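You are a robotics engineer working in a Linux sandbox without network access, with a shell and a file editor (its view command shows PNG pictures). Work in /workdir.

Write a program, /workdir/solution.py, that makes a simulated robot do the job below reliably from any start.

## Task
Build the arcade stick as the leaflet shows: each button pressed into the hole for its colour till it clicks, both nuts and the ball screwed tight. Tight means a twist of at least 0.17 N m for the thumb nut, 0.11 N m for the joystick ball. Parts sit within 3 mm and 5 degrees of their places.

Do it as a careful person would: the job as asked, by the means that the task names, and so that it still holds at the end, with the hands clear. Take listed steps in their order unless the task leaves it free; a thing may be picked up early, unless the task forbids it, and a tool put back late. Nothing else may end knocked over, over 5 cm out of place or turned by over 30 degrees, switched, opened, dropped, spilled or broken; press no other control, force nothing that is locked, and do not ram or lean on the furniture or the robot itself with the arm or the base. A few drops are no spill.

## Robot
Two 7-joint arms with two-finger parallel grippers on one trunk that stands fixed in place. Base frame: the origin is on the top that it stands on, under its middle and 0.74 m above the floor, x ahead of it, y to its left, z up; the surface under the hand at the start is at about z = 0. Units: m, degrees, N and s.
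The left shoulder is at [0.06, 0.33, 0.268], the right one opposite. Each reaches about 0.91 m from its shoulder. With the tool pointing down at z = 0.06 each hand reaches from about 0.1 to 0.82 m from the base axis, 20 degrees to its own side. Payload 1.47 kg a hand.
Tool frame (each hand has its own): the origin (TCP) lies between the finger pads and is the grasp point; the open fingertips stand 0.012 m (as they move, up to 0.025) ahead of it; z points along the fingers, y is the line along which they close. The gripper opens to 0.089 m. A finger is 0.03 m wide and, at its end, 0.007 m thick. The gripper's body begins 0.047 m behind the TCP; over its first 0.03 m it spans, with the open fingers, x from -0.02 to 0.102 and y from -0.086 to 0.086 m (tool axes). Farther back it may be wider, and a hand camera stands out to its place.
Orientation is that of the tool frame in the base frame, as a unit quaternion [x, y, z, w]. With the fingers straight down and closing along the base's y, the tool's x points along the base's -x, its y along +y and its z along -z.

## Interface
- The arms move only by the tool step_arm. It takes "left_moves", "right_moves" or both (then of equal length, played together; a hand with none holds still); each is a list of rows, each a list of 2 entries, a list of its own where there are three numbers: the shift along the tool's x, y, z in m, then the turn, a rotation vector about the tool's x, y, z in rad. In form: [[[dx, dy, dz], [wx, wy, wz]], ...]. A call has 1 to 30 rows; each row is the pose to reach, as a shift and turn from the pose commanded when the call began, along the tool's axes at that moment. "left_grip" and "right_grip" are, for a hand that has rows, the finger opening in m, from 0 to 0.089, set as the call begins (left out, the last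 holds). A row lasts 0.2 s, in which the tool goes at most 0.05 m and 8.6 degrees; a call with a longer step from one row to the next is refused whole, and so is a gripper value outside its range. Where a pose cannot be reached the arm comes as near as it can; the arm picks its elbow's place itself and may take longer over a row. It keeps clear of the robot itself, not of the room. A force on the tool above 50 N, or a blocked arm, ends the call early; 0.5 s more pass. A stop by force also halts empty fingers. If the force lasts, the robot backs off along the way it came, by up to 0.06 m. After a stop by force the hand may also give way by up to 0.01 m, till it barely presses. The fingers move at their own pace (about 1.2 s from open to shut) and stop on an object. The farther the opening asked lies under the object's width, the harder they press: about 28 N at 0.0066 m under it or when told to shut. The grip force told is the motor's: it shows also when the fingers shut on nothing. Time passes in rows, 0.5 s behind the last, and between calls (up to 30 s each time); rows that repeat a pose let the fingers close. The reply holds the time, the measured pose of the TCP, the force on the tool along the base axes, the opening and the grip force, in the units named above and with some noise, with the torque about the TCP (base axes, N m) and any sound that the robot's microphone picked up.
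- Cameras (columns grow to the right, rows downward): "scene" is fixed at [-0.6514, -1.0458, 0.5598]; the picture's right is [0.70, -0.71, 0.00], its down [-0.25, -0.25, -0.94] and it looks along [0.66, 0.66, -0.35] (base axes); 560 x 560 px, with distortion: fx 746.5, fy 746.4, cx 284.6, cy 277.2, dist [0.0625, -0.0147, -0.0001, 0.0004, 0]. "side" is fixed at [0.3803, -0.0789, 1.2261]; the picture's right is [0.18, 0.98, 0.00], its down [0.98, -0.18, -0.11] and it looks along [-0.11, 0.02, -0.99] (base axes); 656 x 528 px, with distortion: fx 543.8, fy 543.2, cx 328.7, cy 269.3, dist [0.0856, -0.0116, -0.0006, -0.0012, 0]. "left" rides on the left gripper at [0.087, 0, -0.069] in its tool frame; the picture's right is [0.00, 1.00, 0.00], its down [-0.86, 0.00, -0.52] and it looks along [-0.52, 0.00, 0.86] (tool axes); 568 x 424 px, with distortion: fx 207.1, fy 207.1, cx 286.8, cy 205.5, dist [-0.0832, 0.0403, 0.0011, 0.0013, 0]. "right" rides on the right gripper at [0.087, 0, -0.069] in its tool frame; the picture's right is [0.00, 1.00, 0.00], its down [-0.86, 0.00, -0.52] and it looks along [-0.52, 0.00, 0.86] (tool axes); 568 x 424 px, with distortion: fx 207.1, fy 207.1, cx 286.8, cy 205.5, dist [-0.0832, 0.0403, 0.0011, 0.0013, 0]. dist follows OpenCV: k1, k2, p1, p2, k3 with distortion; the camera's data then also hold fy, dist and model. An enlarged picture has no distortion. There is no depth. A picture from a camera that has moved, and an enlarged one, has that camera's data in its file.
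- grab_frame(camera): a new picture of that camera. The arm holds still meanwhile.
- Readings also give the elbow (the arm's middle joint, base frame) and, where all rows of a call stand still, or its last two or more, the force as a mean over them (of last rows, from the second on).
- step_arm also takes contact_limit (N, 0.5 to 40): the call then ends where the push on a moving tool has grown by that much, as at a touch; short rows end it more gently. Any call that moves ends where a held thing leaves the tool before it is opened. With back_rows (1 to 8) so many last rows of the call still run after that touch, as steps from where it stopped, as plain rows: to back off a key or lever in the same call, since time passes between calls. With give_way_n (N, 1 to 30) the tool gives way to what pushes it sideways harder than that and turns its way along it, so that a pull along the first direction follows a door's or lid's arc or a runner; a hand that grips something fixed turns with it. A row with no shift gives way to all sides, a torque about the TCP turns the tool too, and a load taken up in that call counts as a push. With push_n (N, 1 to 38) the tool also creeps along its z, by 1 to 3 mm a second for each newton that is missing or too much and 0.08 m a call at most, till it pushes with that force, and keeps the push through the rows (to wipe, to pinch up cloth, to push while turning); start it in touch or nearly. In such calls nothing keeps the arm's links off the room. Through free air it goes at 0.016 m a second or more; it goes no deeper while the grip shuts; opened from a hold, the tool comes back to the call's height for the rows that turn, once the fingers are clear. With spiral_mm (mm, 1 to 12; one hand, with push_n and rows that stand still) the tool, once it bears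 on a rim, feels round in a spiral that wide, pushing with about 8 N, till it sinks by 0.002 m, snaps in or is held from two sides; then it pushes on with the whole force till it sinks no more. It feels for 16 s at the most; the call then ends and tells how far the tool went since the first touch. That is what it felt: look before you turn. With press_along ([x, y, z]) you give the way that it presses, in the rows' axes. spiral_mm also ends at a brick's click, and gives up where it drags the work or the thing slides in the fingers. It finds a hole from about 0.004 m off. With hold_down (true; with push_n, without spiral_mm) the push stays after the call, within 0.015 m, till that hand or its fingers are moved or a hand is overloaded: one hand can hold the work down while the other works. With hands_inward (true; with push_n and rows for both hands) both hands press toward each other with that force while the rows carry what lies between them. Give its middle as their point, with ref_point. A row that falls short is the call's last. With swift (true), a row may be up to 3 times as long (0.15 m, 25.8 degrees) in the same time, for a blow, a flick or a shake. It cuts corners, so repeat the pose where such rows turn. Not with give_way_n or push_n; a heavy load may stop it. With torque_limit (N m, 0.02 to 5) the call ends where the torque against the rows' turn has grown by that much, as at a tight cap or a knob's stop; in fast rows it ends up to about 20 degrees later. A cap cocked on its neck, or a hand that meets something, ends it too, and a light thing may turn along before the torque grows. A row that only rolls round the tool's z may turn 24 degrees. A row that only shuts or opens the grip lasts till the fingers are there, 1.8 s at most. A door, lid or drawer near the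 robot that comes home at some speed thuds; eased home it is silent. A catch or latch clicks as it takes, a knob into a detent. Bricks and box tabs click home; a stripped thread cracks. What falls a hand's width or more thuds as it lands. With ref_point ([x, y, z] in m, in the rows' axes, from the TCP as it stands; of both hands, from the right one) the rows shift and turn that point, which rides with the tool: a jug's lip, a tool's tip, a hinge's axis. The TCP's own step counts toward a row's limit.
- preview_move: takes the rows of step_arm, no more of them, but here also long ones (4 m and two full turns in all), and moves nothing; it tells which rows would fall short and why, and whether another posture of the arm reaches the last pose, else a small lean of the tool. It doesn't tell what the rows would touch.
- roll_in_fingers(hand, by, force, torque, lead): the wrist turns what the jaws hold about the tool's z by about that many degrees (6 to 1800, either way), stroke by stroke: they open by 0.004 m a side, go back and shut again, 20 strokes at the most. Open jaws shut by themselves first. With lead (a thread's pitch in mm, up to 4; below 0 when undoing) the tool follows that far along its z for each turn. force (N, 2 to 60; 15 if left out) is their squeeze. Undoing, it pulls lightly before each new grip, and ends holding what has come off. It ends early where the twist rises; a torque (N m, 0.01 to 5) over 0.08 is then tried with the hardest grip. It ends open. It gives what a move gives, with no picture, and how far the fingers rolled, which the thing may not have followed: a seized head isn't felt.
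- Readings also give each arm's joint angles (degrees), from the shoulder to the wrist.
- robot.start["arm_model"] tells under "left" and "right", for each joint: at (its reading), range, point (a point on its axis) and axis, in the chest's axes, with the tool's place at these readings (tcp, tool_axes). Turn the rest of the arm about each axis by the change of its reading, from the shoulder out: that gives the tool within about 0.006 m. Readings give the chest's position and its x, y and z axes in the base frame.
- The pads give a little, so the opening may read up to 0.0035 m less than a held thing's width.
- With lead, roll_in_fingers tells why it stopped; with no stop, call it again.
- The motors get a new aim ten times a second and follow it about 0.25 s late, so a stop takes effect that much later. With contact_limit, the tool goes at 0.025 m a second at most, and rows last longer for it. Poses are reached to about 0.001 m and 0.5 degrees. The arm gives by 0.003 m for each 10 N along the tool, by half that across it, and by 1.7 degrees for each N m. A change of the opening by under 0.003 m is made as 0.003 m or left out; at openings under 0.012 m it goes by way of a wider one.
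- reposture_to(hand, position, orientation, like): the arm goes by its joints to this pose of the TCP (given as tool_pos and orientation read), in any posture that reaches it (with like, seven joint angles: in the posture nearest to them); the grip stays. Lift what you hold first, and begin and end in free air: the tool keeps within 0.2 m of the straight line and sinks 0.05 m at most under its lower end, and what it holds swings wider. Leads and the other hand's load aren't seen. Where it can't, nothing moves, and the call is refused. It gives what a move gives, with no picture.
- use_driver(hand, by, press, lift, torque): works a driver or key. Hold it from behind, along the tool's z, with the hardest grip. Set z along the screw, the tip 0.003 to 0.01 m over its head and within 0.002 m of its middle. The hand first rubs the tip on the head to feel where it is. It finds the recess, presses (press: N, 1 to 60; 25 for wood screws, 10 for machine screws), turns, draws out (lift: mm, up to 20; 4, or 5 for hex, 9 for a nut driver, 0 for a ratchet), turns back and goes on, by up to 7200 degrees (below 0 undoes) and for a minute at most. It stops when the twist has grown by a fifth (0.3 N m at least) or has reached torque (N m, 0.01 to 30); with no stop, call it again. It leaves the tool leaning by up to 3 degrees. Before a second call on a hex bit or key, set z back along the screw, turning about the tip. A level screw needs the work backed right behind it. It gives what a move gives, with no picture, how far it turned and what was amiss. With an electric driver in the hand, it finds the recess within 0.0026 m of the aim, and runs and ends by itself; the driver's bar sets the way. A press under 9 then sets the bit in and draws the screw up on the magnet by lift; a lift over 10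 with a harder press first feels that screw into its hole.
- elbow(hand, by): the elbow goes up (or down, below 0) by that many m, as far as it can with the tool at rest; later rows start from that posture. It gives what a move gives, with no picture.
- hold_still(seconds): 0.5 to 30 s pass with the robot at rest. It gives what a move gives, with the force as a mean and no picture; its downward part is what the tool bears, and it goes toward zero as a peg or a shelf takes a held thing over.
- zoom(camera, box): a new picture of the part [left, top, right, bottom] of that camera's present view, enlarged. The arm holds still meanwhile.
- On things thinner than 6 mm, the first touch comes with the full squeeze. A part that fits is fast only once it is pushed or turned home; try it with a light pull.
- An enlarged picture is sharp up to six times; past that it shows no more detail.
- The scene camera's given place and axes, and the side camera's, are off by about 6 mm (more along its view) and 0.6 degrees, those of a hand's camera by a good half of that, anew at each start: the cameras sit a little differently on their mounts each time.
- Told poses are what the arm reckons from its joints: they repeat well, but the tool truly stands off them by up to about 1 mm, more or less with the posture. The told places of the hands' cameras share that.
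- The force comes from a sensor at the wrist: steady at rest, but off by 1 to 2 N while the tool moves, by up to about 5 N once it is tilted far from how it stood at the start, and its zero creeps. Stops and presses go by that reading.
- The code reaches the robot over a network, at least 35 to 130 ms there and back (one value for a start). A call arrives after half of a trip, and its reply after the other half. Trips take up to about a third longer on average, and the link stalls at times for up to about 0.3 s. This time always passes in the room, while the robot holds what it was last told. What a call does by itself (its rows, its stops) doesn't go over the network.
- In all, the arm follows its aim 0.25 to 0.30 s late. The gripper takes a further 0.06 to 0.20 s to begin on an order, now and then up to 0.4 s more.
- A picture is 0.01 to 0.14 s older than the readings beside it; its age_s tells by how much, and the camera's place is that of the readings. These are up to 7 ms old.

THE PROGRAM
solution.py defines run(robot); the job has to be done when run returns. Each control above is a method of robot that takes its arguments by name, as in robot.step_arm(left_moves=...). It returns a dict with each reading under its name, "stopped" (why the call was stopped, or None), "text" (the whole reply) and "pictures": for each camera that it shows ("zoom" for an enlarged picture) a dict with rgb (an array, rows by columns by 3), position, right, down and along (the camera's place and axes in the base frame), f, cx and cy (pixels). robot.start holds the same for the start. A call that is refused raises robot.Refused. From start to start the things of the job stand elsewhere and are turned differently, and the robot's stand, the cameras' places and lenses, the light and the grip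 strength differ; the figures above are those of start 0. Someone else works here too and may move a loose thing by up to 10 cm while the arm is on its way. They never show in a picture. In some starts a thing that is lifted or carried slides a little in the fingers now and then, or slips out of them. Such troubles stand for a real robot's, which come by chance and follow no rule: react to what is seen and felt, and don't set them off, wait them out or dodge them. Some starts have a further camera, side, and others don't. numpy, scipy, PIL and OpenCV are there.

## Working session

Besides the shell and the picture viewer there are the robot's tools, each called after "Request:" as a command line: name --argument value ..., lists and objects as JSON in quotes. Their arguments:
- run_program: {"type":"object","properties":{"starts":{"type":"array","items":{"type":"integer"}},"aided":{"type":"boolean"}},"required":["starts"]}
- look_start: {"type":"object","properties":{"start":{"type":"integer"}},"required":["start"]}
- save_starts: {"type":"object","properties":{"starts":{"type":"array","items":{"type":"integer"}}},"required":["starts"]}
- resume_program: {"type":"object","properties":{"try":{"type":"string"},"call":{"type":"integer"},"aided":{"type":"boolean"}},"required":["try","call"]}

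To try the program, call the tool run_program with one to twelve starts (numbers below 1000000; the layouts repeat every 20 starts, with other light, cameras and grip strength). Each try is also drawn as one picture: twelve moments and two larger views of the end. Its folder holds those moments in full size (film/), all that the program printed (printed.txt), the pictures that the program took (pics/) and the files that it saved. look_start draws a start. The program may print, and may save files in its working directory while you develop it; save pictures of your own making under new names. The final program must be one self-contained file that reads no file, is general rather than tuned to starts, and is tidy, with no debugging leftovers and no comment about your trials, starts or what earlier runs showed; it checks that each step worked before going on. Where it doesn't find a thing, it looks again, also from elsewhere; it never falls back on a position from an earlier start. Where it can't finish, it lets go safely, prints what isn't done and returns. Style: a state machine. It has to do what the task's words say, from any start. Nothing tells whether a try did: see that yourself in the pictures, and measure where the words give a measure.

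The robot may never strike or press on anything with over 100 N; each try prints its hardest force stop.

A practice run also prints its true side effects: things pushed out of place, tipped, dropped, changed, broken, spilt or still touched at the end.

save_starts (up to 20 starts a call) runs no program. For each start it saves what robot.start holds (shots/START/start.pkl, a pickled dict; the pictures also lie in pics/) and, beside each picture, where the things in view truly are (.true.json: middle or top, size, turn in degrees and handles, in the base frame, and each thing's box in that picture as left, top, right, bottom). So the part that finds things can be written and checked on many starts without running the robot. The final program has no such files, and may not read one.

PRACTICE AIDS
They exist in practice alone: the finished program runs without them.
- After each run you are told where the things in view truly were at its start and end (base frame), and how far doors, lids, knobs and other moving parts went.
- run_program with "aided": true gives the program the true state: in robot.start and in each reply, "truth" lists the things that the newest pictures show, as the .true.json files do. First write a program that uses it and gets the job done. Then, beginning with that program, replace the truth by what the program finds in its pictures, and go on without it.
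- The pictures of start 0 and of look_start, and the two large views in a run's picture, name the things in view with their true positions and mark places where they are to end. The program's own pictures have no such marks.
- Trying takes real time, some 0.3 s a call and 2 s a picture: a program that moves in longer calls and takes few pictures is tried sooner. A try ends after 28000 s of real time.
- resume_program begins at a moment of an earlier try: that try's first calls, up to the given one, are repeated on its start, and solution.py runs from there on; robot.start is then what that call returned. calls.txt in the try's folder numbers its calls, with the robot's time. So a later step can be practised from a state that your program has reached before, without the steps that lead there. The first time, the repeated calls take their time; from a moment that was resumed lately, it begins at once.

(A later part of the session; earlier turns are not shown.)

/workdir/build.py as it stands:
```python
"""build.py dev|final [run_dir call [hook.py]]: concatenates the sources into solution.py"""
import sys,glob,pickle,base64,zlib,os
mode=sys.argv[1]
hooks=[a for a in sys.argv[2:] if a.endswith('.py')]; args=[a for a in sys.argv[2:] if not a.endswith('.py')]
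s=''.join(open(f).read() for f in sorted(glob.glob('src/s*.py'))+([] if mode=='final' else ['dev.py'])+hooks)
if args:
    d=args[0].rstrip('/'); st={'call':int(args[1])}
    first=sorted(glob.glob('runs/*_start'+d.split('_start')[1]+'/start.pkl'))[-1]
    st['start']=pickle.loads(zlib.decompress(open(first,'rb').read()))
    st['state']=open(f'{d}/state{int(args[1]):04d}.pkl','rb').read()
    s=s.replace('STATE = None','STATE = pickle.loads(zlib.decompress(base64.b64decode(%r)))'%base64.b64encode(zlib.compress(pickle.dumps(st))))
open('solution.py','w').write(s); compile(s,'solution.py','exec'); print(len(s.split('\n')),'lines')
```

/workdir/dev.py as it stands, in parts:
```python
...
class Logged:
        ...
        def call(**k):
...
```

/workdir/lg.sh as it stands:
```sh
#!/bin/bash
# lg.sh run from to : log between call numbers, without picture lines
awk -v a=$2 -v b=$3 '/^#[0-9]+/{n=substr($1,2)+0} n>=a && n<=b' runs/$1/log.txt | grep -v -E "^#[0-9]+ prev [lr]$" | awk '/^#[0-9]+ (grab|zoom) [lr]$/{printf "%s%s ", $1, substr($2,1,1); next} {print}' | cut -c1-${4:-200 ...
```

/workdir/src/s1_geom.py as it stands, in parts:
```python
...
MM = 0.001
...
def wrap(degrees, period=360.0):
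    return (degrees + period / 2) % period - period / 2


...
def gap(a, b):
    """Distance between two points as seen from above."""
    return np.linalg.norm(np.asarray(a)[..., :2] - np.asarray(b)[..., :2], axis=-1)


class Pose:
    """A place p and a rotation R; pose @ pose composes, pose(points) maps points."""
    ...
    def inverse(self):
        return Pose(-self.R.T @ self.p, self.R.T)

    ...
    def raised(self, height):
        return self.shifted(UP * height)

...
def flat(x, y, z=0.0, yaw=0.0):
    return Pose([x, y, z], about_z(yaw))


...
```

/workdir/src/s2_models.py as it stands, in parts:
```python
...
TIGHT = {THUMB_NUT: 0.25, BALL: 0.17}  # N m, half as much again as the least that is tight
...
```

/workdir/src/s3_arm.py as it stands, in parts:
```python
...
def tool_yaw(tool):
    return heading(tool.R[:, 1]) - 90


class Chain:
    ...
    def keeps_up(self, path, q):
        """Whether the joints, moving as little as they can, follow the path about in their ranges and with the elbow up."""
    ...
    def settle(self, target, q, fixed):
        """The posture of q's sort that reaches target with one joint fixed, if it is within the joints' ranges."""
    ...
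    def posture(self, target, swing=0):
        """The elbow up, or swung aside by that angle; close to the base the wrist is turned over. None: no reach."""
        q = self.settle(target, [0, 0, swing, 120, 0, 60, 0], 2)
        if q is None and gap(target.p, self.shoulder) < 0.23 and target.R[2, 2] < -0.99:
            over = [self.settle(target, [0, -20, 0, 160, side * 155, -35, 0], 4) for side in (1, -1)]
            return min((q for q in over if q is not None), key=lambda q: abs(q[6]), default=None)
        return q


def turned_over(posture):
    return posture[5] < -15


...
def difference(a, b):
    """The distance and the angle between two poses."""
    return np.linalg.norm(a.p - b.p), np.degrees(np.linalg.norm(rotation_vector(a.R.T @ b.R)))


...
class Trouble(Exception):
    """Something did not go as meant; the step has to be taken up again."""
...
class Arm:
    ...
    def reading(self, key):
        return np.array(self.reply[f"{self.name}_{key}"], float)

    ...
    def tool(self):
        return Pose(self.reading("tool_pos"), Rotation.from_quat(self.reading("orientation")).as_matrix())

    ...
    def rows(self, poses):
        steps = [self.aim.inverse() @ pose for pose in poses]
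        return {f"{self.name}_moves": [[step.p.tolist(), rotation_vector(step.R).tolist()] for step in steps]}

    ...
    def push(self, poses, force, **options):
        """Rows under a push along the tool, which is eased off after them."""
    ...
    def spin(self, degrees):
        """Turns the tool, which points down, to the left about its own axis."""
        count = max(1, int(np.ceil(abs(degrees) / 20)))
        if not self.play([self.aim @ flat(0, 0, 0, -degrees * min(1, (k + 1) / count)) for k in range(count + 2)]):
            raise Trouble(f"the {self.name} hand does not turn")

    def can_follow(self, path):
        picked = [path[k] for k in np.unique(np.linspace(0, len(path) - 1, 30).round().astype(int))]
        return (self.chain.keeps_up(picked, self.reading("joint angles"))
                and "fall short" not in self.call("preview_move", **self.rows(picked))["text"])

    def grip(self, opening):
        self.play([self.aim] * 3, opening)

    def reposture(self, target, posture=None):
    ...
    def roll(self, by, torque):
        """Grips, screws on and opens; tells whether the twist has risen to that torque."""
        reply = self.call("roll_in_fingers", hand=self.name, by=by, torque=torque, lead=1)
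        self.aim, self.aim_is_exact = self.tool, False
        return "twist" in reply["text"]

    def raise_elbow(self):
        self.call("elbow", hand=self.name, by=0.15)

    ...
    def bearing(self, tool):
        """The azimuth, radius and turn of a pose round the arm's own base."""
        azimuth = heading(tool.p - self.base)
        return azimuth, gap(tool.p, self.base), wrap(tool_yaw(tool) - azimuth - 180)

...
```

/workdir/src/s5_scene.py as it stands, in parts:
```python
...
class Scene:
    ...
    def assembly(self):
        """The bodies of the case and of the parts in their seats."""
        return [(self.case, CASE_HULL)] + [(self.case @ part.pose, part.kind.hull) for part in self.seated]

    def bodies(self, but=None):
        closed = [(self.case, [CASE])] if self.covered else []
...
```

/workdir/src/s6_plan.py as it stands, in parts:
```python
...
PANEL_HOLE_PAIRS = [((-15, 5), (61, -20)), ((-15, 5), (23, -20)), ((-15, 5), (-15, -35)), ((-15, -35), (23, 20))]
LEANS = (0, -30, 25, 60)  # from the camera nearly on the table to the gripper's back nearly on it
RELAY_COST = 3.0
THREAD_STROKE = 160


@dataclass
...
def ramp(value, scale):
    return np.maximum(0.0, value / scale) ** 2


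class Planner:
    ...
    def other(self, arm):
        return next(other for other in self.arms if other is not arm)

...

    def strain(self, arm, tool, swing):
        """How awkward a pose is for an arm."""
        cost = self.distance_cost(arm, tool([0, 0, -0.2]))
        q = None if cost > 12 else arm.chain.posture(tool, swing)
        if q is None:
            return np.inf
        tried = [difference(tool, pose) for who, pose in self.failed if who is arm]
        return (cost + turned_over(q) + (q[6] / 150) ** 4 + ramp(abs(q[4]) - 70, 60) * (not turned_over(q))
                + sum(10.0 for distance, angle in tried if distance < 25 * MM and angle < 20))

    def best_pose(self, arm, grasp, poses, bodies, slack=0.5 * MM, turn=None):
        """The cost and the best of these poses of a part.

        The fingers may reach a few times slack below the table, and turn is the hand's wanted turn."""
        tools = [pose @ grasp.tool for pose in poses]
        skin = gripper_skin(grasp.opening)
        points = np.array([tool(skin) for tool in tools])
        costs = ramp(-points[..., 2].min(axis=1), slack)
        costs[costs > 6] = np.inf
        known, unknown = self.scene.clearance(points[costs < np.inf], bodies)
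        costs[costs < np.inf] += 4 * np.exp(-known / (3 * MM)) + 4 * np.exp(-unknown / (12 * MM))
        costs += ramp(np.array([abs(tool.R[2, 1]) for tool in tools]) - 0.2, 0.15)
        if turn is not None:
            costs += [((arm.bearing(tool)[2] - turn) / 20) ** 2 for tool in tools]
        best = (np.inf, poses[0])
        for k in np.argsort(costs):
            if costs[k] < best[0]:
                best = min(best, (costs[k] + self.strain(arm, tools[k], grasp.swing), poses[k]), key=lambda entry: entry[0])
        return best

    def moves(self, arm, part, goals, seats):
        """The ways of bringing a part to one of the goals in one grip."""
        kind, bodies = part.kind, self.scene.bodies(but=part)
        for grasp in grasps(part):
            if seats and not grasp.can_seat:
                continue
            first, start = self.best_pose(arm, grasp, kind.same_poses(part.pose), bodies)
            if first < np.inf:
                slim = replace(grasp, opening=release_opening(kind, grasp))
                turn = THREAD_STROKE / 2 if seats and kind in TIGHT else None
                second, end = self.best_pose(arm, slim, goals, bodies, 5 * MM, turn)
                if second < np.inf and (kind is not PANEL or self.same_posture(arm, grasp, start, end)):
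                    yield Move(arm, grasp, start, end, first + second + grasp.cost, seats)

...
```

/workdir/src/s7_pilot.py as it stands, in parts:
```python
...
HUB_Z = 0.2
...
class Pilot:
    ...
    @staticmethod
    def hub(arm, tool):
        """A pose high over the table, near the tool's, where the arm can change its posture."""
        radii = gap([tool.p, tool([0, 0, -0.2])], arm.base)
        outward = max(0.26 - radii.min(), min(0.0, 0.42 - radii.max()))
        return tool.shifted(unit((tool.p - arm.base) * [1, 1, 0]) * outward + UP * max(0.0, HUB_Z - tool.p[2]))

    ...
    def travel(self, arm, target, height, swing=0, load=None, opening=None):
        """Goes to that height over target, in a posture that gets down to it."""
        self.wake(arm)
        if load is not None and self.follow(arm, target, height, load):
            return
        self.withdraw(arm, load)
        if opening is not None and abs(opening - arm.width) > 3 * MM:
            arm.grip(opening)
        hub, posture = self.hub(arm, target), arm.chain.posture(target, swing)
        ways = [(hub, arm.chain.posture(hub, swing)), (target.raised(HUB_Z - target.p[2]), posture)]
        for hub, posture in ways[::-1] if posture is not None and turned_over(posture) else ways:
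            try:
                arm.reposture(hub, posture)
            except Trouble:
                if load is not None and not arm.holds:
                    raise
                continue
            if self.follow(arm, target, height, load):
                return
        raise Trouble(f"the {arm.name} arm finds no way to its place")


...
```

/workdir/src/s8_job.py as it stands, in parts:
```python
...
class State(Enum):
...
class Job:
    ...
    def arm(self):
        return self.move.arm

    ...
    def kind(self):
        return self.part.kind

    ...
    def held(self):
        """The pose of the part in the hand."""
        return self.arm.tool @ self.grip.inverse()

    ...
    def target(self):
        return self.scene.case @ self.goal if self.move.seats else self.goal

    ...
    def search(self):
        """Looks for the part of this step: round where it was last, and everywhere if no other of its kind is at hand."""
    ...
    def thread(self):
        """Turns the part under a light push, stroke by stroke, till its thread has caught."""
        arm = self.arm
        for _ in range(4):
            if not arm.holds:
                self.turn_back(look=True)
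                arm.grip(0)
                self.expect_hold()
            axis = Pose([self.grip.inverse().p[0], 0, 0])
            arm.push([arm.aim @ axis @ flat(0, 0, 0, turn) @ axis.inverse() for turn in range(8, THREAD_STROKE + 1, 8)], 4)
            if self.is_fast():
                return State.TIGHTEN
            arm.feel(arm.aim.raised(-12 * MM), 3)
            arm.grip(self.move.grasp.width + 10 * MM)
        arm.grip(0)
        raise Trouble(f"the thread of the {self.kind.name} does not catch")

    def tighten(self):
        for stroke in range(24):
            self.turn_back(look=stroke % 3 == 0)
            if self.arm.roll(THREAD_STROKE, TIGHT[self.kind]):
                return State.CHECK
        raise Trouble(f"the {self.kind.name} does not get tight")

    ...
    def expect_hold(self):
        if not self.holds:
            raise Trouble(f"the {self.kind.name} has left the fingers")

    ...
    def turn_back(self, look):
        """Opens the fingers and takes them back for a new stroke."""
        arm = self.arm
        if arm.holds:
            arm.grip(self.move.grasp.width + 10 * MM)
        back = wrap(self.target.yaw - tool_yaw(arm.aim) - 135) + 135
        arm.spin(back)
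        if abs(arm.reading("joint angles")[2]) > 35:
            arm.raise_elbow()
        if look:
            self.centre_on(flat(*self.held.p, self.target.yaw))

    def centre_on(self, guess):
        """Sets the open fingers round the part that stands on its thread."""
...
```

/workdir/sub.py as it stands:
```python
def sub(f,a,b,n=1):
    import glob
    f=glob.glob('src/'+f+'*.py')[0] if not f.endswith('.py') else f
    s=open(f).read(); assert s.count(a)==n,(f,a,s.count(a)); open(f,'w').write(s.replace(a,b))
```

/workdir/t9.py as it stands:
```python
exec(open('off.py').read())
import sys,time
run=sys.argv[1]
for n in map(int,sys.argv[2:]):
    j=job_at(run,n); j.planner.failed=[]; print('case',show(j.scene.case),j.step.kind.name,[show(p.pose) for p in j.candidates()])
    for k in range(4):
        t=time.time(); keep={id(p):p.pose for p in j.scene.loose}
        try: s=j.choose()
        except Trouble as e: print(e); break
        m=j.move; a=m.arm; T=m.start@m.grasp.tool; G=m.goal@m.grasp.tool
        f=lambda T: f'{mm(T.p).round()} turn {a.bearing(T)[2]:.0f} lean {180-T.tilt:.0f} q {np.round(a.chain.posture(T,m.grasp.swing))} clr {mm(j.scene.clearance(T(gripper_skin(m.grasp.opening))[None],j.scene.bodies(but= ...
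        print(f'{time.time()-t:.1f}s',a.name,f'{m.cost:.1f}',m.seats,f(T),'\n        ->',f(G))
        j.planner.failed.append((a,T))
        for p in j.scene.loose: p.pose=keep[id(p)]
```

```bash
cd /workdir
head -22 src/s1_geom.py; python3 - <<'E'
from sub import sub
sub('s3','''        if q is None and gap(target.p, self.shoulder) < 0.23 and target.R[2, 2] < -0.99:
            over = [self.settle(target, [0, -20, 0, 160, side * 155, -35, 0], 4) for side in (1, -1)]
            return min((q for q in over if q is not None), key=lambda q: abs(q[6]), default=None)
''','''        if q is None and gap(target.p, self.shoulder) < 0.23 and target.R[2, 2] < -0.95:
            return self.settle(target, [0, -20, 0, 160, 155, -35, 0], 4)
''')
sub('s3','''    def can_follow(self, path):
        picked = [path[k] for k in np.unique(np.linspace(0, len(path) - 1, 30).round().astype(int))]
        return (self.chain.keeps_up(picked, self.reading("joint angles"))
                and "fall short" not in self.call("preview_move", **self.rows(picked))["text"])''','''    def rows_in_reach(self, poses):
        """How many of these poses the tool would get to, one after the other."""
        short = re.search(r"fall short: row (\\d+)", self.call("preview_move", **self.rows(poses))["text"])
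        return len(poses) if short is None else int(short[1]) - 1

    def can_follow(self, path):
        picked = [path[k] for k in np.unique(np.linspace(0, len(path) - 1, 30).round().astype(int))]
        return self.chain.keeps_up(picked, self.reading("joint angles")) and self.rows_in_reach(picked) == len(picked)

    def room_to_spin(self, degrees):
        """As much of that turn to the left as the tool can make, with a little to spare."""
        count = self.rows_in_reach([self.aim @ flat(0, 0, 0, -degrees * k / 20) for k in range(1, 22)])
        return degrees * max(count - 1, 0) / 20''')
sub('s5','''        """The bodies of the case and of the parts in their seats."""
''','''        """The bodies of the case and of the parts in their seats."""
        if self.case is None:
            return []
''')
sub('s6','LEANS = (0, -30, 25, 60)','LEANS = (0, -15, -30, 25, 60)')
sub('s6','''    def strain(self, arm, tool, swing):
        """How awkward a pose is for an arm."""''','''    def strain(self, arm, tool, swing, screws):
        """How awkward a pose is for an arm; one that screws needs room to turn to the right."""''')
sub('s6','''        tried = [difference(tool, pose) for who, pose in self.failed if who is arm]
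''','''        if screws:
            cost += ((arm.bearing(tool)[2] - (15 if turned_over(q) else THREAD_STROKE / 2)) / 20) ** 2
        tried = [difference(tool, pose) for who, pose in self.failed if who is arm]
''')
sub('s6','''slack=0.5 * MM, turn=None):
        """The cost and the best of these poses of a part.

        The fingers may reach a few times slack below the table, and turn is the hand's wanted turn."""''','''slack=0.5 * MM, screws=False):
        """The cost and the best of these poses of a part. The fingers may reach a few times slack below the table."""''')
sub('s6','''        if turn is not None:
            costs += [((arm.bearing(tool)[2] - turn) / 20) ** 2 for tool in tools]
''','''        costs += ramp(COLUMN_BERTH - gap(points, arm.base).min(axis=1), 5 * MM)
''')
sub('s6','self.strain(arm, tools[k], grasp.swing), poses[k])','self.strain(arm, tools[k], grasp.swing, screws), poses[k])')
sub('s6','''                turn = THREAD_STROKE / 2 if seats and kind in TIGHT else None
                second, end = self.best_pose(arm, slim, goals, bodies, 5 * MM, turn)''','''                second, end = self.best_pose(arm, slim, goals, bodies, 5 * MM, seats and kind in TIGHT)''')
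sub('s6','''THREAD_STROKE = 160
''','''THREAD_STROKE = 160
COLUMN_BERTH = 80 * MM  # the robot keeps its hand this far from the axis of the arm's base
''')
sub('s7','''    def hub(arm, tool):
        """A pose high over the table, near the tool's, where the arm can change its posture."""
        radii = gap([tool.p, tool([0, 0, -0.2])], arm.base)
        outward = max(0.26 - radii.min(), min(0.0, 0.42 - radii.max()))''','''    def hub(arm, tool, inner=0.26, outer=0.42):
        """A pose high over the table, near the tool's, where the arm can change its posture."""
        radii = gap([tool.p, tool([0, 0, -0.2])], arm.base)
        outward = max(inner - radii.min(), min(0.0, outer - radii.max()))''')
sub('s7','''        hub, posture = self.hub(arm, target), arm.chain.posture(target, swing)
        ways = [(hub, arm.chain.posture(hub, swing)), (target.raised(HUB_Z - target.p[2]), posture)]
        for hub, posture in ways[::-1] if posture is not None and turned_over(posture) else ways:
            try:
                arm.reposture(hub, posture)
''','''        usual, posture = self.hub(arm, target), arm.chain.posture(target, swing)
        ways = [(usual, arm.chain.posture(usual, swing))] + [(self.hub(arm, target, inner, 1.0), posture) for inner in (0.17, 0.21)]
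        for hub, posture in ways:
            try:
                arm.reposture(hub, posture)
''')
sub('s8','''        arm = self.arm
        for _ in range(4):
            if not arm.holds:
                self.turn_back(look=True)
                arm.grip(0)
                self.expect_hold()
            axis = Pose([self.grip.inverse().p[0], 0, 0])
            arm.push([arm.aim @ axis @ flat(0, 0, 0, turn) @ axis.inverse() for turn in range(8, THREAD_STROKE + 1, 8)], 4)
''','''        arm, turned = self.arm, 0
        while turned < 640:
            if not arm.holds:
                self.turn_back(look=True)
                arm.grip(0)
                self.expect_hold()
            axis, stroke = Pose([self.grip.inverse().p[0], 0, 0]), self.stroke()
            arm.push([arm.aim @ axis @ flat(0, 0, 0, turn) @ axis.inverse() for turn in range(8, stroke + 1, 8)], 4)
            turned += stroke
''')
sub('s8','''        for stroke in range(24):
            self.turn_back(look=stroke % 3 == 0)
            if self.arm.roll(THREAD_STROKE, TIGHT[self.kind]):
                return State.CHECK
''','''        strokes = []
        while sum(strokes) < 4000:
            self.turn_back(look=len(strokes) % 3 == 0)
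            strokes.append(self.stroke())
            if self.arm.roll(strokes[-1], TIGHT[self.kind]):
                return State.CHECK
''')
sub('s8','''        back = wrap(self.target.yaw - tool_yaw(arm.aim) - 135) + 135
        arm.spin(back)
        if abs(arm.reading("joint angles")[2]) > 35:
            arm.raise_elbow()
        if look:
            self.centre_on(flat(*self.held.p, self.target.yaw))
''','''        arm.spin(arm.room_to_spin(wrap(self.target.yaw - tool_yaw(arm.aim) - 135) + 135))
        posture = arm.reading("joint angles")
        if abs(posture[2]) > 35 and not turned_over(posture):
            arm.raise_elbow()
        if look:
            self.centre_on(flat(*self.held.p, tool_yaw(arm.aim)))

    def stroke(self):
        """How far the hand can screw on from where it stands."""
        degrees = round(-self.arm.room_to_spin(-THREAD_STROKE))
        if degrees < 24:
            raise Trouble(f"the hand has no room to turn the {self.kind.name}")
        return degrees
''')
E
grep -n "^def gap" -A4 src/s1_geom.py; grep -n "prev" dev.py
```

```text
"""Builds the arcade stick that the leaflet shows, with two arms and their hand cameras."""
import itertools
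from dataclasses import dataclass, replace
from enum import Enum, auto

import cv2
import numpy as np
from scipy.ndimage import maximum_filter1d, uniform_filter1d
from scipy.sparse import csgraph, csr_matrix
from scipy.spatial.transform import Rotation

MM = 0.001
UP = np.array([0.0, 0.0, 1.0])


# ---------------------------------------------------------------- geometry

def rotation(vector):
    return cv2.Rodrigues(np.array(vector, float))[0]


def rotation_vector(matrix):
47:def gap(a, b):
48-    """Distance between two points as seen from above."""
49-    return np.linalg.norm(np.asarray(a)[..., :2] - np.asarray(b)[..., :2], axis=-1)
50-
51-
```

```bash
cd /workdir && python3 - <<'E'
from sub import sub
sub('s1','import itertools\n','import itertools\nimport re\n')
E
(python3 t3.py 1 3 5 6 9 > my/p0.txt & python3 t3.py 10 11 16 17 18 > my/p1.txt; wait); cat my/p0.txt my/p1.txt; python3 t9.py 034_start85 625 | head -7; python3 t9.py 034_start89 661 | head -5
```

```text
1 12s boa:l0 joy:l2 pan:l5[78,-177,w18] thu:l1 thu:r1 sta:l1 ora:r2 tea:l1 whi:l1 pur:r1 tea:l4 pur:l*6/l2 ora:r*7/l3 whi:l5 sle:l5 was:l7
3 12s boa:l0 joy:l2 pan:l4[51,125,w13] thu:l1 thu:l1 sta:l3 ora:r4 tea:l1 whi:r1 pur:r1 tea:r5 pur:r3 ora:r5 whi:r*7/r3 sle:l2 was:l7
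5 12s boa:l1 joy:r0 pan:r3[79,114,w53] thu:r2 thu:r6 sta:l1 ora:r1 tea:r1 whi:r1 pur:r1 tea:r*8/l1 pur:r3 ora:r*7/r3 whi:r*7/r3 sle:r3 was:r4
6 10s boa:l0 joy:l2 pan:l5[83,-177,w18] thu:l4 thu:l5 sta:l2 ora:l1 tea:l1 whi:r1 pur:r1 tea:l*6/l2 pur:l2 ora:l3 whi:l4 sle:l2 was:l7
9 9s boa:r1 joy:r0 pan:l3[-90,-57,w40] thu:r1 thu:r4 sta:r1 ora:r1 tea:r1 whi:r1 pur:r2 tea:r*5/r1 pur:r*6/r2 ora:r*7/r3 whi:r4 sle:r0 was:r4
10 11s boa:l0 joy:l2 pan:l5[90,-177,w18] thu:l1 thu:l2 sta:l1 ora:l1 tea:r1 whi:r3 pur:r1 tea:l2 pur:r*6/l2 ora:r4 whi:l*7/l3 sle:l3 was:l6
11 10s boa:r1 joy:r1 pan:r3[84,133,w53] thu:r1 thu:r9 sta:r1 ora:r1 tea:r1 whi:r1 pur:r1 tea:r2 pur:r4 ora:r8 whi:r7 sle:r1 was:r4
16 12s boa:l1 joy:l0 pan:l4[132,-157,w53] thu:l3 thu:r1 sta:l1 ora:l1 tea:r1 whi:r3 pur:l1 tea:r1 pur:r5 ora:l6 whi:l*7/l3 sle:l1 was:r5
17 10s boa:l1 joy:l0 pan:l4[43,127,w13] thu:r*5/l1 thu:r*5/l1 sta:l1 ora:r1 tea:l1 whi:r1 pur:r1 tea:l1 pur:r2 ora:l3 whi:r7 sle:l0 was:r5
18 8s boa:l1 joy:l0 pan:l4[61,127,w13] thu:l1 thu:r1 sta:l2 ora:r1 tea:r1 whi:r3 pur:r1 tea:l1 pur:r4 ora:r3 whi:r*7/r3 sle:r7 was:r5
case [ 246.46 -102.14   -0.01] yaw -91.22 tilt 0.00 teal button ['[ 127.36 -241.54   -1.69] yaw 0.00 tilt 0.00']
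0.9s right 8.5 False [ 131. -238.   38.] turn -7 lean 15 q [ 154.  -19.  -94.  160.  155.  -37. -141.] clr [  4. 176.] 
        -> [430. -75.  40.] turn 54 lean 15 q [ 39.  20.   0. 123. -16.  47. -38.] clr [33. 48.]
0.9s right 10.9 False [ 132. -240.   38.] turn -36 lean 15 q [ 136.  -23.  -87.  161.  155.  -35. -121.] clr [  5. 196.] 
        -> [430. -75.  40.] turn 54 lean 15 q [ 39.  20.   0. 123. -16.  47. -38.] clr [33. 48.]
0.9s left 13.1 False [ 131. -238.   38.] turn 128 lean 15 q [ 80.  30.   0. 112.  24.  31. 105.] clr [  4. 176.] 
        -> [428. -84.  40.] turn -73 lean 15 q [ 53.  34.   0. 102. -18.  51. -56.] clr [11. 61.]
case [ 288.07 -253.58    0.39] yaw -90.57 tilt 0.00 purple button ['[ 133.61 -251.84   -1.57] yaw 0.00 tilt 0.00']
0.9s right 8.2 False [ 134. -243.   36.] turn 40 lean 30 q [ 68. -23.   0. 176. -13.  56. -12.] clr [  4. 111.] 
        -> [ 112. -112.   38.] turn -2 lean 30 q [ 76.   1.   0. 152.   1.  57.   1.] clr [23. 96.]
0.9s left 8.5 False [ 130. -237.   30.] turn 8 lean 60 q [ 89.  47.   0. 134.  14. -60.   0.] clr [11. 92.] 
        -> [130. -65.  31.] turn -11 lean 60 q [ 68.  47.   0. 161. -20. -87. -11.] clr [ 19. 112.]
```

```bash
cd /workdir && python3 build.py dev && for r in runs/034_start*; do echo $r $(stat -c %y $r/start.pkl | cut -c12-19) $(stat -c %y $r/film.png | cut -c12-19) $(stat -c %y $r/log.txt | cut -c12-19); done
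```

```text
2493 lines
runs/034_start85 22:25:43 00:00:00 22:59:07
runs/034_start86 22:25:43 00:00:00 23:06:58
runs/034_start88 22:25:44 00:00:00 22:45:26
runs/034_start89 22:25:44 00:00:00 23:10:27
```

Request:
run_program --starts '[91,105,108,97,103,110]'

```text
start 91: the program ran to its end; ended at 1313 s after 832 calls; force stops 0; side effects: none; picture: runs/039_start91/film.png
truly, at the start (base frame, m): circuit board middle [0.416, -0.02, 0.019], turned 97.0 degrees; joystick unit middle [0.443, -0.178, 0.039], turned -157.0 degrees; button panel middle [0.244, 0.136, 0.026], turned -100.0 degrees; shaft sleeve middle [0.275, -0.375, 0.015], turned 135.0 degrees; dust washer middle [0.408, -0.541, 0.019], turned -87.0 degrees; thumb nut middle [0.154, -0.449, 0.007], turned 43.0 degrees; thumb nut middle [0.309, -0.466, 0.007], turned -104.0 degrees; orange arcade button middle [0.503, -0.334, 0.015], turned 92.0 degrees; teal arcade button middle [0.221, -0.426, 0.015], turned -52.0 degrees; white arcade button middle [0.426, -0.71, 0.015], turned -38.0 degrees; purple arcade button middle [0.292, -0.676, 0.015], turned 111.0 degrees; teal arcade button middle [0.024, -0.625, 0.015], turned -64.0 degrees; purple arcade button middle [0.094, -0.151, 0.015], turned 65.0 degrees; orange arcade button middle [0.192, -0.693, 0.015], turned -34.0 degrees; white arcade button middle [0.072, -0.487, 0.015], turned -54.0 degrees; start button middle [0.524, -0.537, 0.015], turned 21.0 degrees
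truly, at the end (base frame, m): circuit board middle [0.248, -0.24, 0.018], turned -89.0 degrees; joystick unit middle [0.238, -0.115, 0.047], turned -180.0 degrees; button panel middle [0.247, -0.2, 0.048], turned -89.0 degrees; shaft sleeve middle [0.275, -0.375, 0.015], turned 135.0 degrees; dust washer middle [0.408, -0.541, 0.019], turned -87.0 degrees; thumb nut middle [0.32, -0.312, 0.057], turned 157.0 degrees; thumb nut middle [0.308, -0.077, 0.057], turned -27.0 degrees; orange arcade button middle [0.503, -0.334, 0.015], turned 92.0 degrees; teal arcade button middle [0.221, -0.426, 0.015], turned -52.0 degrees; white arcade button middle [0.426, -0.71, 0.015], turned -38.0 degrees; purple arcade button middle [0.292, -0.676, 0.015], turned 111.0 degrees; teal arcade button middle [0.024, -0.625, 0.015], turned -64.0 degrees; purple arcade button middle [0.094, -0.151, 0.015], turned 65.0 degrees; orange arcade button middle [0.192, -0.693, 0.015], turned -34.0 degrees; white arcade button middle [0.072, -0.487, 0.015], turned -54.0 degrees; start button middle [0.524, -0.537, 0.015], turned 21.0 degrees
LOCATE: the thumb nut is not where it was
CARRY: the right arm finds no way to its place
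CARRY: the right arm finds no way to its place
LOCATE: the thumb nut is not where it was
CARRY: the right arm finds no way to its place
CARRY: the right arm finds no way to its place
CARRY: the right arm finds no way to its place
CARRY: the right arm finds no way to its place
CARRY: the right arm finds no way to its place
CARRY: the right arm finds no way to its place
CARRY: the right arm finds no way to its place
CARRY: the right arm finds no way to its place
CARRY: the right arm finds no way to its place
CARRY: the right arm finds no way to its place
CARRY: the right arm finds no way to its place
Not done: thumb nut, start button, orange button, teal button, white button, purple button, teal button, purple button, orange button, white button, sleeve, washer, ball
calls 832 time 1313s cpu 397s hues ['orange', 'teal', 'grey', 'purple', 'teal', 'purple', 'orange', 'grey']

start 105: the program ran to its end; ended at 1867 s after 952 calls; force stops 0; side effects: none; picture: runs/039_start105/film.png
truly, at the start (base frame, m): circuit board middle [0.448, 0.174, 0.018], turned 166.0 degrees; joystick unit middle [0.407, 0.025, 0.039], turned 130.0 degrees; button panel middle [0.225, 0.211, 0.026], turned -100.0 degrees; shaft sleeve middle [0.503, -0.367, 0.015], turned -168.0 degrees; dust washer middle [0.404, -0.475, 0.019], turned -90.0 degrees; thumb nut middle [0.156, -0.484, 0.007], turned 28.0 degrees; thumb nut middle [0.484, -0.001, 0.007], turned -60.0 degrees; orange arcade button middle [0.445, -0.131, 0.015], turned 175.0 degrees; teal arcade button middle [0.375, -0.195, 0.015], turned -122.0 degrees; white arcade button middle [0.275, -0.311, 0.015], turned 132.0 degrees; purple arcade button middle [0.234, -0.59, 0.015], turned 36.0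 degrees; teal arcade button middle [0.13, -0.239, 0.015], turned 89.0 degrees; purple arcade button middle [0.469, -0.296, 0.015], turned 174.0 degrees; orange arcade button middle [0.19, -0.375, 0.015], turned 162.0 degrees; white arcade button middle [-0.009, -0.427, 0.015], turned 128.0 degrees; start button middle [0.4, -0.071, 0.015], turned 77.0 degrees
truly, at the end (base frame, m): circuit board middle [0.243, -0.144, 0.018], turned -91.0 degrees; joystick unit middle [0.237, -0.018, 0.047], turned -180.0 degrees; button panel middle [0.243, -0.104, 0.048], turned -91.0 degrees; shaft sleeve middle [0.237, -0.019, 0.06], turned 19.0 degrees; dust washer middle [0.236, -0.019, 0.051], turned -5.0 degrees; thumb nut middle [0.18, -0.225, 0.057], turned 141.0 degrees; thumb nut middle [0.307, 0.018, 0.057], turned -109.0 degrees; orange arcade button middle [0.248, -0.089, 0.046], turned 129.0 degrees; teal arcade button middle [0.263, -0.127, 0.046], turned -33.0 degrees; white arcade button middle [0.262, -0.165, 0.046], turned -108.0 degrees; purple arcade button middle [0.256, -0.203, 0.046], turned 155.0 degrees; teal arcade button middle [0.208, -0.089, 0.046], turned 88.0 degrees; purple arcade button middle [0.223, -0.127, 0.046], turned -112.0 degrees; orange arcade button middle [0.222, -0.165, 0.046], turned -154.0 degrees; white arcade button middle [0.216, -0.203, 0.046], turned -99.0 degrees; start button middle [0.296, -0.07, 0.046], turned 91.0 degrees
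LOCATE: the thumb nut is not where it was
PICK: the white button doesn't sit in the fingers as it should
The arcade stick is built.
calls 952 time 1867s cpu 119s hues ['orange', 'teal', 'grey', 'purple', 'teal', 'purple', 'orange', 'grey']

start 108: the program ran to its end; ended at 1534 s after 975 calls; force stops 0; side effects: none; picture: runs/039_start108/film.png
truly, at the start (base frame, m): circuit board middle [0.521, 0.458, 0.019], turned -77.0 degrees; joystick unit middle [0.482, 0.231, 0.039], turned -74.0 degrees; button panel middle [0.277, 0.496, 0.026], turned -115.0 degrees; shaft sleeve middle [0.351, -0.023, 0.015], turned 168.0 degrees; dust washer middle [0.439, -0.174, 0.019], turned -90.0 degrees; thumb nut middle [0.282, -0.048, 0.007], turned -34.0 degrees; thumb nut middle [0.564, 0.105, 0.007], turned 69.0 degrees; orange arcade button middle [0.252, -0.113, 0.015], turned -6.0 degrees; teal arcade button middle [0.324, -0.118, 0.015], turned 102.0 degrees; white arcade button middle [0.444, -0.267, 0.015], turned 34.0 degrees; purple arcade button middle [0.594, -0.201, 0.015], turned -82.0 degrees; teal arcade button middle [0.19, -0.273, 0.015], turned -78.0 degrees; purple arcade button middle [0.096, -0.176, 0.015], turned 24.0 degrees; orange arcade button middle [0.251, -0.297, 0.015], turned 30.0 degrees; white arcade button middle [0.121, 0.129, 0.015], turned 91.0 degrees; start button middle [0.527, 0.003, 0.015], turned -178.0 degrees
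truly, at the end (base frame, m): circuit board middle [0.296, 0.113, 0.018], turned -90.0 degrees; joystick unit middle [0.288, 0.238, 0.047], turned -89.0 degrees; button panel middle [0.296, 0.153, 0.048], turned -90.0 degrees; shaft sleeve middle [0.288, 0.238, 0.06], turned -126.0 degrees; dust washer middle [0.288, 0.238, 0.051], turned -2.0 degrees; thumb nut middle [0.358, 0.275, 0.057], turned 122.0 degrees; thumb nut middle [0.234, 0.032, 0.057], turned 124.0 degrees; orange arcade button middle [0.301, 0.168, 0.046], turned 10.0 degrees; teal arcade button middle [0.316, 0.13, 0.046], turned 87.0 degrees; white arcade button middle [0.316, 0.092, 0.046], turned 124.0 degrees; purple arcade button middle [0.31, 0.054, 0.046], turned 24.0 degrees; teal arcade button middle [0.261, 0.168, 0.046], turned 71.0 degrees; purple arcade button middle [0.276, 0.13, 0.046], turned 158.0 degrees; orange arcade button middle [0.276, 0.092, 0.046], turned 179.0 degrees; white arcade button middle [0.27, 0.054, 0.046], turned 62.0 degrees; start button middle [0.348, 0.188, 0.046], turned -58.0 degrees
LOCATE: the thumb nut is not where it was
CARRY: the right arm finds no way to its place
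CARRY: the right arm finds no way to its place
CARRY: the right arm finds no way to its place
CARRY: the right arm finds no way to its place
INSERT: the washer stands 20.9 mm over its seat
INSERT: the washer stands 9.2 mm over its seat
INSERT: the washer stands 23.7 mm over its seat
INSERT: the washer has left the fingers
The arcade stick is built.
calls 975 time 1534s cpu 123s hues ['orange', 'teal', 'grey', 'purple', 'teal', 'purple', 'orange', 'grey']

start 97: the program ran to its end; ended at 1492 s after 914 calls; force stops 0; side effects: none; picture: runs/039_start97/film.png
truly, at the start (base frame, m): circuit board middle [0.507, 0.458, 0.018], turned 179.0 degrees; joystick unit middle [0.135, 0.096, 0.039], turned 3.0 degrees; button panel middle [0.305, 0.497, 0.026], turned -100.0 degrees; shaft sleeve middle [0.215, -0.058, 0.015], turned -173.0 degrees; dust washer middle [0.432, -0.232, 0.019], turned -94.0 degrees; thumb nut middle [0.058, -0.232, 0.007], turned 61.0 degrees; thumb nut middle [0.187, -0.192, 0.007], turned 95.0 degrees; orange arcade button middle [0.476, 0.15, 0.015], turned -148.0 degrees; teal arcade button middle [0.292, -0.125, 0.015], turned -158.0 degrees; white arcade button middle [0.34, -0.263, 0.015], turned -97.0 degrees; purple arcade button middle [0.385, -0.348, 0.015], turned -45.0 degrees; teal arcade button middle [0.113, 0.008, 0.015], turned -161.0 degrees; purple arcade button middle [0.259, -0.043, 0.015], turned 16.0 degrees; orange arcade button middle [0.28, -0.261, 0.015], turned -147.0 degrees; white arcade button middle [0.597, -0.1, 0.015], turned 121.0 degrees; start button middle [0.447, 0.047, 0.015], turned 33.0 degrees
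truly, at the end (base frame, m): circuit board middle [0.295, 0.107, 0.018], turned -90.0 degrees; joystick unit middle [0.285, 0.232, 0.047], turned 2.0 degrees; button panel middle [0.295, 0.146, 0.048], turned -90.0 degrees; shaft sleeve middle [0.285, 0.232, 0.06], turned -85.0 degrees; dust washer middle [0.285, 0.232, 0.051], turned -36.0 degrees; thumb nut middle [0.233, 0.024, 0.057], turned -128.0 degrees; thumb nut middle [0.355, 0.269, 0.057], turned -84.0 degrees; orange arcade button middle [0.275, 0.085, 0.046], turned -149.0 degrees; teal arcade button middle [0.315, 0.124, 0.046], turned -143.0 degrees; white arcade button middle [0.315, 0.086, 0.046], turned -37.0 degrees; purple arcade button middle [0.309, 0.047, 0.046], turned 31.0 degrees; teal arcade button middle [0.259, 0.161, 0.046], turned -130.0 degrees; purple arcade button middle [0.275, 0.123, 0.046], turned -29.0 degrees; orange arcade button middle [0.299, 0.161, 0.046], turned -87.0 degrees; white arcade button middle [0.269, 0.047, 0.046], turned -59.0 degrees; start button middle [0.346, 0.182, 0.046], turned 94.0 degrees
LOCATE: the board is not where it was
LOCATE: the thumb nut is not where it was
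CARRY: the right arm finds no way to its place
The arcade stick is built.
calls 914 time 1492s cpu 137s hues ['orange', 'teal', 'grey', 'purple', 'teal', 'purple', 'orange', 'grey']

start 103: the program ran to its end; ended at 1675 s after 1088 calls; force stops 0; side effects: none; picture: runs/039_start103/film.png
truly, at the start (base frame, m): circuit board middle [0.465, 0.527, 0.019], turned 108.0 degrees; joystick unit middle [0.393, 0.164, 0.039], turned -8.0 degrees; button panel middle [0.212, 0.552, 0.026], turned -70.0 degrees; shaft sleeve middle [0.46, 0.154, 0.015], turned -96.0 degrees; dust washer middle [0.404, -0.175, 0.019], turned -90.0 degrees; thumb nut middle [0.324, -0.005, 0.007], turned 30.0 degrees; thumb nut middle [0.115, -0.042, 0.007], turned -55.0 degrees; orange arcade button middle [0.524, -0.098, 0.015], turned 117.0 degrees; teal arcade button middle [0.202, 0.008, 0.015], turned 77.0 degrees; white arcade button middle [0.103, -0.236, 0.015], turned -124.0 degrees; purple arcade button middle [0.234, -0.057, 0.015], turned -75.0 degrees; teal arcade button middle [0.494, -0.179, 0.015], turned -45.0 degrees; purple arcade button middle [0.026, -0.106, 0.015], turned -120.0 degrees; orange arcade button middle [0.185, -0.193, 0.015], turned 82.0 degrees; white arcade button middle [0.325, -0.145, 0.015], turned 124.0 degrees; start button middle [0.481, 0.22, 0.015], turned 155.0 degrees
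truly, at the end (base frame, m): circuit board middle [0.248, 0.159, 0.018], turned -89.0 degrees; joystick unit middle [0.238, 0.285, 0.047], turned -178.0 degrees; button panel middle [0.247, 0.199, 0.048], turned -89.0 degrees; shaft sleeve middle [0.238, 0.284, 0.06], turned 171.0 degrees; dust washer middle [0.238, 0.284, 0.051], turned -134.0 degrees; thumb nut middle [0.186, 0.077, 0.057], turned -153.0 degrees; thumb nut middle [0.307, 0.323, 0.057], turned 82.0 degrees; orange arcade button middle [0.252, 0.214, 0.046], turned -107.0 degrees; teal arcade button middle [0.268, 0.176, 0.046], turned 121.0 degrees; white arcade button middle [0.223, 0.1, 0.046], turned 163.0 degrees; purple arcade button middle [0.263, 0.1, 0.046], turned -58.0 degrees; teal arcade button middle [0.212, 0.214, 0.046], turned -60.0 degrees; purple arcade button middle [0.228, 0.176, 0.046], turned -149.0 degrees; orange arcade button middle [0.228, 0.138, 0.046], turned -98.0 degrees; white arcade button middle [0.268, 0.138, 0.046], turned 96.0 degrees; start button middle [0.299, 0.235, 0.046], turned -53.0 degrees
CARRY: the left hand was stopped short: stopped in row 14 (left hand): the held thing left the tool; the commanded pose is now the measured one
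CARRY: the left hand was stopped short: stopped in row 17 (left hand): the held thing left the tool; the commanded pose is now the measured one
PICK: the fingers did not close on the thumb nut as meant
LOCATE: the teal button is not where it was
PICK: the white button doesn't sit in the fingers as it should
INSERT: the washer stands 20.3 mm over its seat
ALIGN: the washer doesn't sit in the fingers as it should
CARRY: the left hand was stopped short: stopped in row 8 (left hand): the held thing left the tool; the commanded pose is now the measured one
ALIGN: the left hand was stopped short: stopped in row 2 (left hand): the held thing left the tool; the commanded pose is now the measured one
INSERT: the washer has left the fingers
The arcade stick is built.
calls 1088 time 1674s cpu 186s hues ['orange', 'teal', 'grey', 'purple', 'teal', 'purple', 'orange', 'grey']

start 110: the program ran to its end; ended at 1550 s after 899 calls; force stops 0; side effects: none; picture: runs/039_start110/film.png
truly, at the start (base frame, m): circuit board middle [0.399, 0.414, 0.015], turned 0.0 degrees; joystick unit middle [0.409, 0.209, 0.039], turned 52.0 degrees; button panel middle [0.193, 0.525, 0.026], turned -92.0 degrees; shaft sleeve middle [0.466, -0.099, 0.015], turned 93.0 degrees; dust washer middle [0.382, -0.167, 0.019], turned -90.0 degrees; thumb nut middle [0.463, 0.102, 0.007], turned -178.0 degrees; thumb nut middle [0.313, 0.005, 0.007], turned -131.0 degrees; orange arcade button middle [0.236, -0.24, 0.015], turned -59.0 degrees; teal arcade button middle [0.22, -0.008, 0.015], turned 148.0 degrees; white arcade button middle [0.105, -0.155, 0.015], turned -49.0 degrees; purple arcade button middle [0.51, -0.244, 0.015], turned 16.0 degrees; teal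 arcade button middle [0.154, -0.025, 0.015], turned 177.0 degrees; purple arcade button middle [0.027, -0.228, 0.015], turned -110.0 degrees; orange arcade button middle [0.068, 0.104, 0.015], turned 61.0 degrees; white arcade button middle [0.089, 0.218, 0.015], turned 4.0 degrees; start button middle [0.41, 0.113, 0.015], turned -174.0 degrees
truly, at the end (base frame, m): circuit board middle [0.238, 0.166, 0.018], turned -89.0 degrees; joystick unit middle [0.228, 0.291, 0.047], turned -88.0 degrees; button panel middle [0.237, 0.206, 0.048], turned -89.0 degrees; shaft sleeve middle [0.228, 0.291, 0.06], turned -12.0 degrees; dust washer middle [0.228, 0.292, 0.051], turned 166.0 degrees; thumb nut middle [0.177, 0.083, 0.057], turned -20.0 degrees; thumb nut middle [0.298, 0.329, 0.057], turned -31.0 degrees; orange arcade button middle [0.218, 0.145, 0.046], turned 152.0 degrees; teal arcade button middle [0.202, 0.221, 0.046], turned 44.0 degrees; white arcade button middle [0.258, 0.145, 0.046], turned 86.0 degrees; purple arcade button middle [0.252, 0.107, 0.046], turned 92.0 degrees; teal arcade button middle [0.257, 0.183, 0.046], turned -123.0 degrees; purple arcade button middle [0.217, 0.183, 0.046], turned -93.0 degrees; orange arcade button middle [0.242, 0.221, 0.046], turned 91.0 degrees; white arcade button middle [0.212, 0.107, 0.046], turned -85.0 degrees; start button middle [0.289, 0.242, 0.046], turned -114.0 degrees
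APPROACH: the left arm finds no way to its place
PICK: the white button doesn't sit in the fingers as it should
The arcade stick is built.
calls 899 time 1550s cpu 126s hues ['orange', 'teal', 'grey', 'purple', 'teal', 'purple', 'orange', 'grey']
```

```bash
cd /workdir; cp -r src bak/src_039; grep -n "TROUBLE" runs/039_start91/log.txt | head -4 | cut -c1-120; n=$(grep -B1 -m1 "TROUBLE carry" runs/039_start91/log.txt | grep -o "^#[0-9]*" | tr -d '#'); ./lg.sh 039_start91 $((n-22)) $((n+6)) 260
```

```text
396:!! TROUBLE locate the thumb nut is not where it was
556:!! TROUBLE carry the right arm finds no way to its place
604:!! TROUBLE carry the right arm finds no way to its place
632:!! TROUBLE locate the thumb nut is not where it was
#410g #411z #412z #413z >>  add thumb nut [ 190.5 -519.3   -0.8] yaw 0.0 tilt 0.0
== CHOOSE after #413 
== APPROACH after #413 thumb nut right cost 6.6 seats True swing 0.0 from [ 190.5 -519.3   -0.8] yaw 150.0 tilt 0.0 to [ 187.  -322.1   50.8] yaw -164.9 tilt 0.0
#414 693s step r grip=0.0445 p 208.0,-544.0,200.4 q -54,-42,-2,157,-1,65,1 F 1,-0,1 w 44.4/0 
#415 694s repo r  p 208.1,-543.9,200.3 q -54,-42,-2,157,-1,65,-24 F 0,-1,1 w 44.4/0 
#417 696s step r  p 190.7,-519.3,118.7 q -54,-43,-2,172,-2,52,-24 F 1,-0,0 w 44.4/0 
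== LOCATE after #417 
#418g #419z #420z #421z >>  fit locate thumb nut [ 190.7 -520.     0.1] yaw 150.0 tilt 0.0 moved [-0.5  0.5  0.9] sup 1.00 n 66
#422 707s step r lim=8 p 191.0,-520.0,64.8 q -53,-31,-3,176,-2,36,-24 F 1,-1,1 w 44.4/0 
#423z >>  fit locate thumb nut [ 190.4 -519.8   -0.7] yaw 150.0 tilt 0.0 moved [ 0.3 -0.  -0.8] sup 1.00 n 132
== PICK after #423 
#424 709s step r lim=6 p 190.7,-519.8,29.2 q -53,-20,-4,177,-2,23,-24 F 1,-1,1 w 44.4/0 
#425 711s step r grip=0.0 p 190.7,-519.7,29.1 q -53,-20,-4,177,-2,23,-24 F 1,-1,1 w 24.0/28 
#426 712s step r lim=12 p 190.8,-519.9,36.4 q -53,-22,-3,177,-3,26,-24 F 1,-1,0 w 24.0/28 
#427z >>  fit measure_grip thumb nut [ 190.5 -520.9    7.3] yaw 149.7 tilt 0.2 moved [-0.3  1.1  0.4] sup 0.95 n 56
>>  fit measure_grip thumb nut [ 189.9 -520.5    6.8] yaw 149.7 tilt 0.7 moved [ 0.4  1.1 -0.2] sup 0.95 n 56
== CARRY after #427 
#429 716s step r  p 207.5,-544.7,200.6 q -53,-42,-2,157,-2,66,-24 F 0,-1,0 w 24.0/28 
#430 718s repo r  p 319.5,-311.6,200.5 q 4,-42,0,157,0,66,-11 F 1,-1,0 w 24.0/28 
#431 reposture_to right REFUSED it found no way there; nothing moved
#432 reposture_to right REFUSED it found no way there; nothing moved
!! TROUBLE carry the right arm finds no way to its place
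== RECOVER after #432 foot [-131.    25.3  120.6]
#433 719s step r lim=8 p 319.5,-311.7,206.7 q 4,-43,0,156,0,67,-11 F 1,-1,0 w 24.0/28 
== CARRY after #433 
#435 724s step r  p 190.0,-519.2,43.6 q -43,-26,-18,176,-16,29,-0 F 1,-1,0 w 24.0/28 
#436 725s step r  p 190.1,-519.0,43.4 q -43,-26,-18,176,-16,29,-0 F 1,-1,0 w 24.0/28 
== SET_DOWN after #436 
#437 727s step r lim=4 p 190.4,-519.8,28.5 q -42,-20,-19,177,-16,24,-0 F 1,-1,0 w 23.1/28 stopped in row 1 (right hand): TOUCH
#438 728s step r grip=0.031 p 190.4,-519.8,28.5 q -42,-20,-19,177,-16,24,-0 F 1,-1,1 w 31.2/0 
```

```bash
cd /workdir && for r in 108 97; do n=$(grep -B1 -m1 "TROUBLE carry" runs/039_start$r/log.txt | grep -o "^#[0-9]*" | tr -d '#'); grep "== APPROACH" runs/039_start$r/log.txt | awk -v n=$n '{k=substr($4,2)+0; if(k<n) l=$0} END{print l}' | cut -c1-200; ./lg.sh 039_start$r $((n-9)) $((n+3)) 240; done
```

```text
== APPROACH after #546 teal button right cost 4.6 seats True swing 0.0 from [ 188.4 -273.8   -2.5] yaw 150.0 tilt 0.0 to [261.7 165.7  29.6] yaw -164.7 tilt 0.0
#559z >>  fit locate teal button [ 189.8 -273.6   -0.1] yaw 150.0 tilt 0.0 moved [-0.2 -0.1  0.6] sup 0.88 n 128
== PICK after #559 
#560 889s step r lim=6 p 190.3,-273.9,50.3 q 82,-20,-44,166,153,-31,-87 F 0,0,0 w 44.0/0 
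#561 891s step r grip=0.0 p 190.2,-274.0,50.1 q 82,-20,-44,167,153,-31,-87 F 0,-0,0 w 24.4/28 
#562 892s step r lim=12 p 190.3,-273.7,56.9 q 81,-22,-43,166,152,-33,-87 F 0,0,-0 w 24.4/28 
#563z >>  fit measure_grip teal button [ 188.6 -272.9    5.1] yaw 150.1 tilt 0.1 moved [ 1.9  0.1 -1.8] sup 0.66 n 33
>>  fit measure_grip teal button [ 188.6 -272.9    5.1] yaw 150.1 tilt 0.2 moved [ 1.9  0.  -1.9] sup 0.65 n 33
== CARRY after #563 
#565 896s step r  p 298.4,-226.8,200.7 q 102,-26,-61,133,154,-63,-94 F 0,0,-0 w 24.4/28 
#566 reposture_to right REFUSED it found no way there; nothing moved
#567 reposture_to right REFUSED it found no way there; nothing moved
#568 reposture_to right REFUSED it found no way there; nothing moved
!! TROUBLE carry the right arm finds no way to its place
== RECOVER after #568 foot [ 69.4 387.1 119.3]
#569 897s step r lim=8 p 298.3,-226.8,206.2 q 102,-27,-60,133,154,-64,-94 F 0,0,-0 w 24.4/28 
== CARRY after #569 
#571 902s step r  p 231.4,-118.0,66.4 q 160,-38,-90,144,126,-50,-129 F 0,0,-0 w 24.4/28 
== APPROACH after #359 thumb nut right cost 3.7 seats True swing 0.0 from [ 152.3 -205.5    0.7] yaw 120.0 tilt 0.0 to [235.9  24.6  51.7] yaw -29.7 tilt 0.0
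#369z >>  fit locate thumb nut [ 152.7 -206.2    0.7] yaw 120.0 tilt 0.0 moved [-0.5 -0.   1.3] sup 0.98 n 130
== PICK after #369 
#370 568s step r lim=6 p 152.7,-206.2,30.1 q 131,-16,-63,166,146,-26,-19 F -0,1,1 w 44.5/0 
#371 570s step r grip=0.0 p 152.7,-206.1,30.1 q 131,-16,-63,166,146,-26,-19 F -0,1,1 w 24.8/28 
#372 571s step r lim=12 p 152.4,-206.3,37.2 q 128,-18,-59,166,145,-29,-19 F -0,1,0 w 24.8/28 
#373z >>  fit measure_grip thumb nut [ 152.2 -205.3    6.7] yaw 120.3 tilt 0.1 moved [ 1.  -0.3 -1.1] sup 0.98 n 65
>>  fit measure_grip thumb nut [ 152.  -205.     6.5] yaw 120.3 tilt 0.2 moved [ 1.3 -0.3 -1.3] sup 1.00 n 66
== CARRY after #373 
#375 576s step r  p 216.0,-122.1,200.5 q 137,-31,-62,134,149,-65,-27 F -0,0,0 w 24.8/28 
#376 reposture_to right REFUSED it found no way there; nothing moved
#377 reposture_to right REFUSED it found no way there; nothing moved
#378 reposture_to right REFUSED it found no way there; nothing moved
!! TROUBLE carry the right arm finds no way to its place
== RECOVER after #378 foot [  54.7 -136.5  118.3]
#379 577s step r lim=8 p 215.8,-122.3,206.3 q 137,-32,-62,134,150,-66,-28 F -1,1,0 w 24.8/28 
== CARRY after #379 
#381 582s step r  p 176.6,-138.9,35.1 q 164,-45,-87,158,114,-50,-86 F 0,0,0 w 24.8/28 
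```

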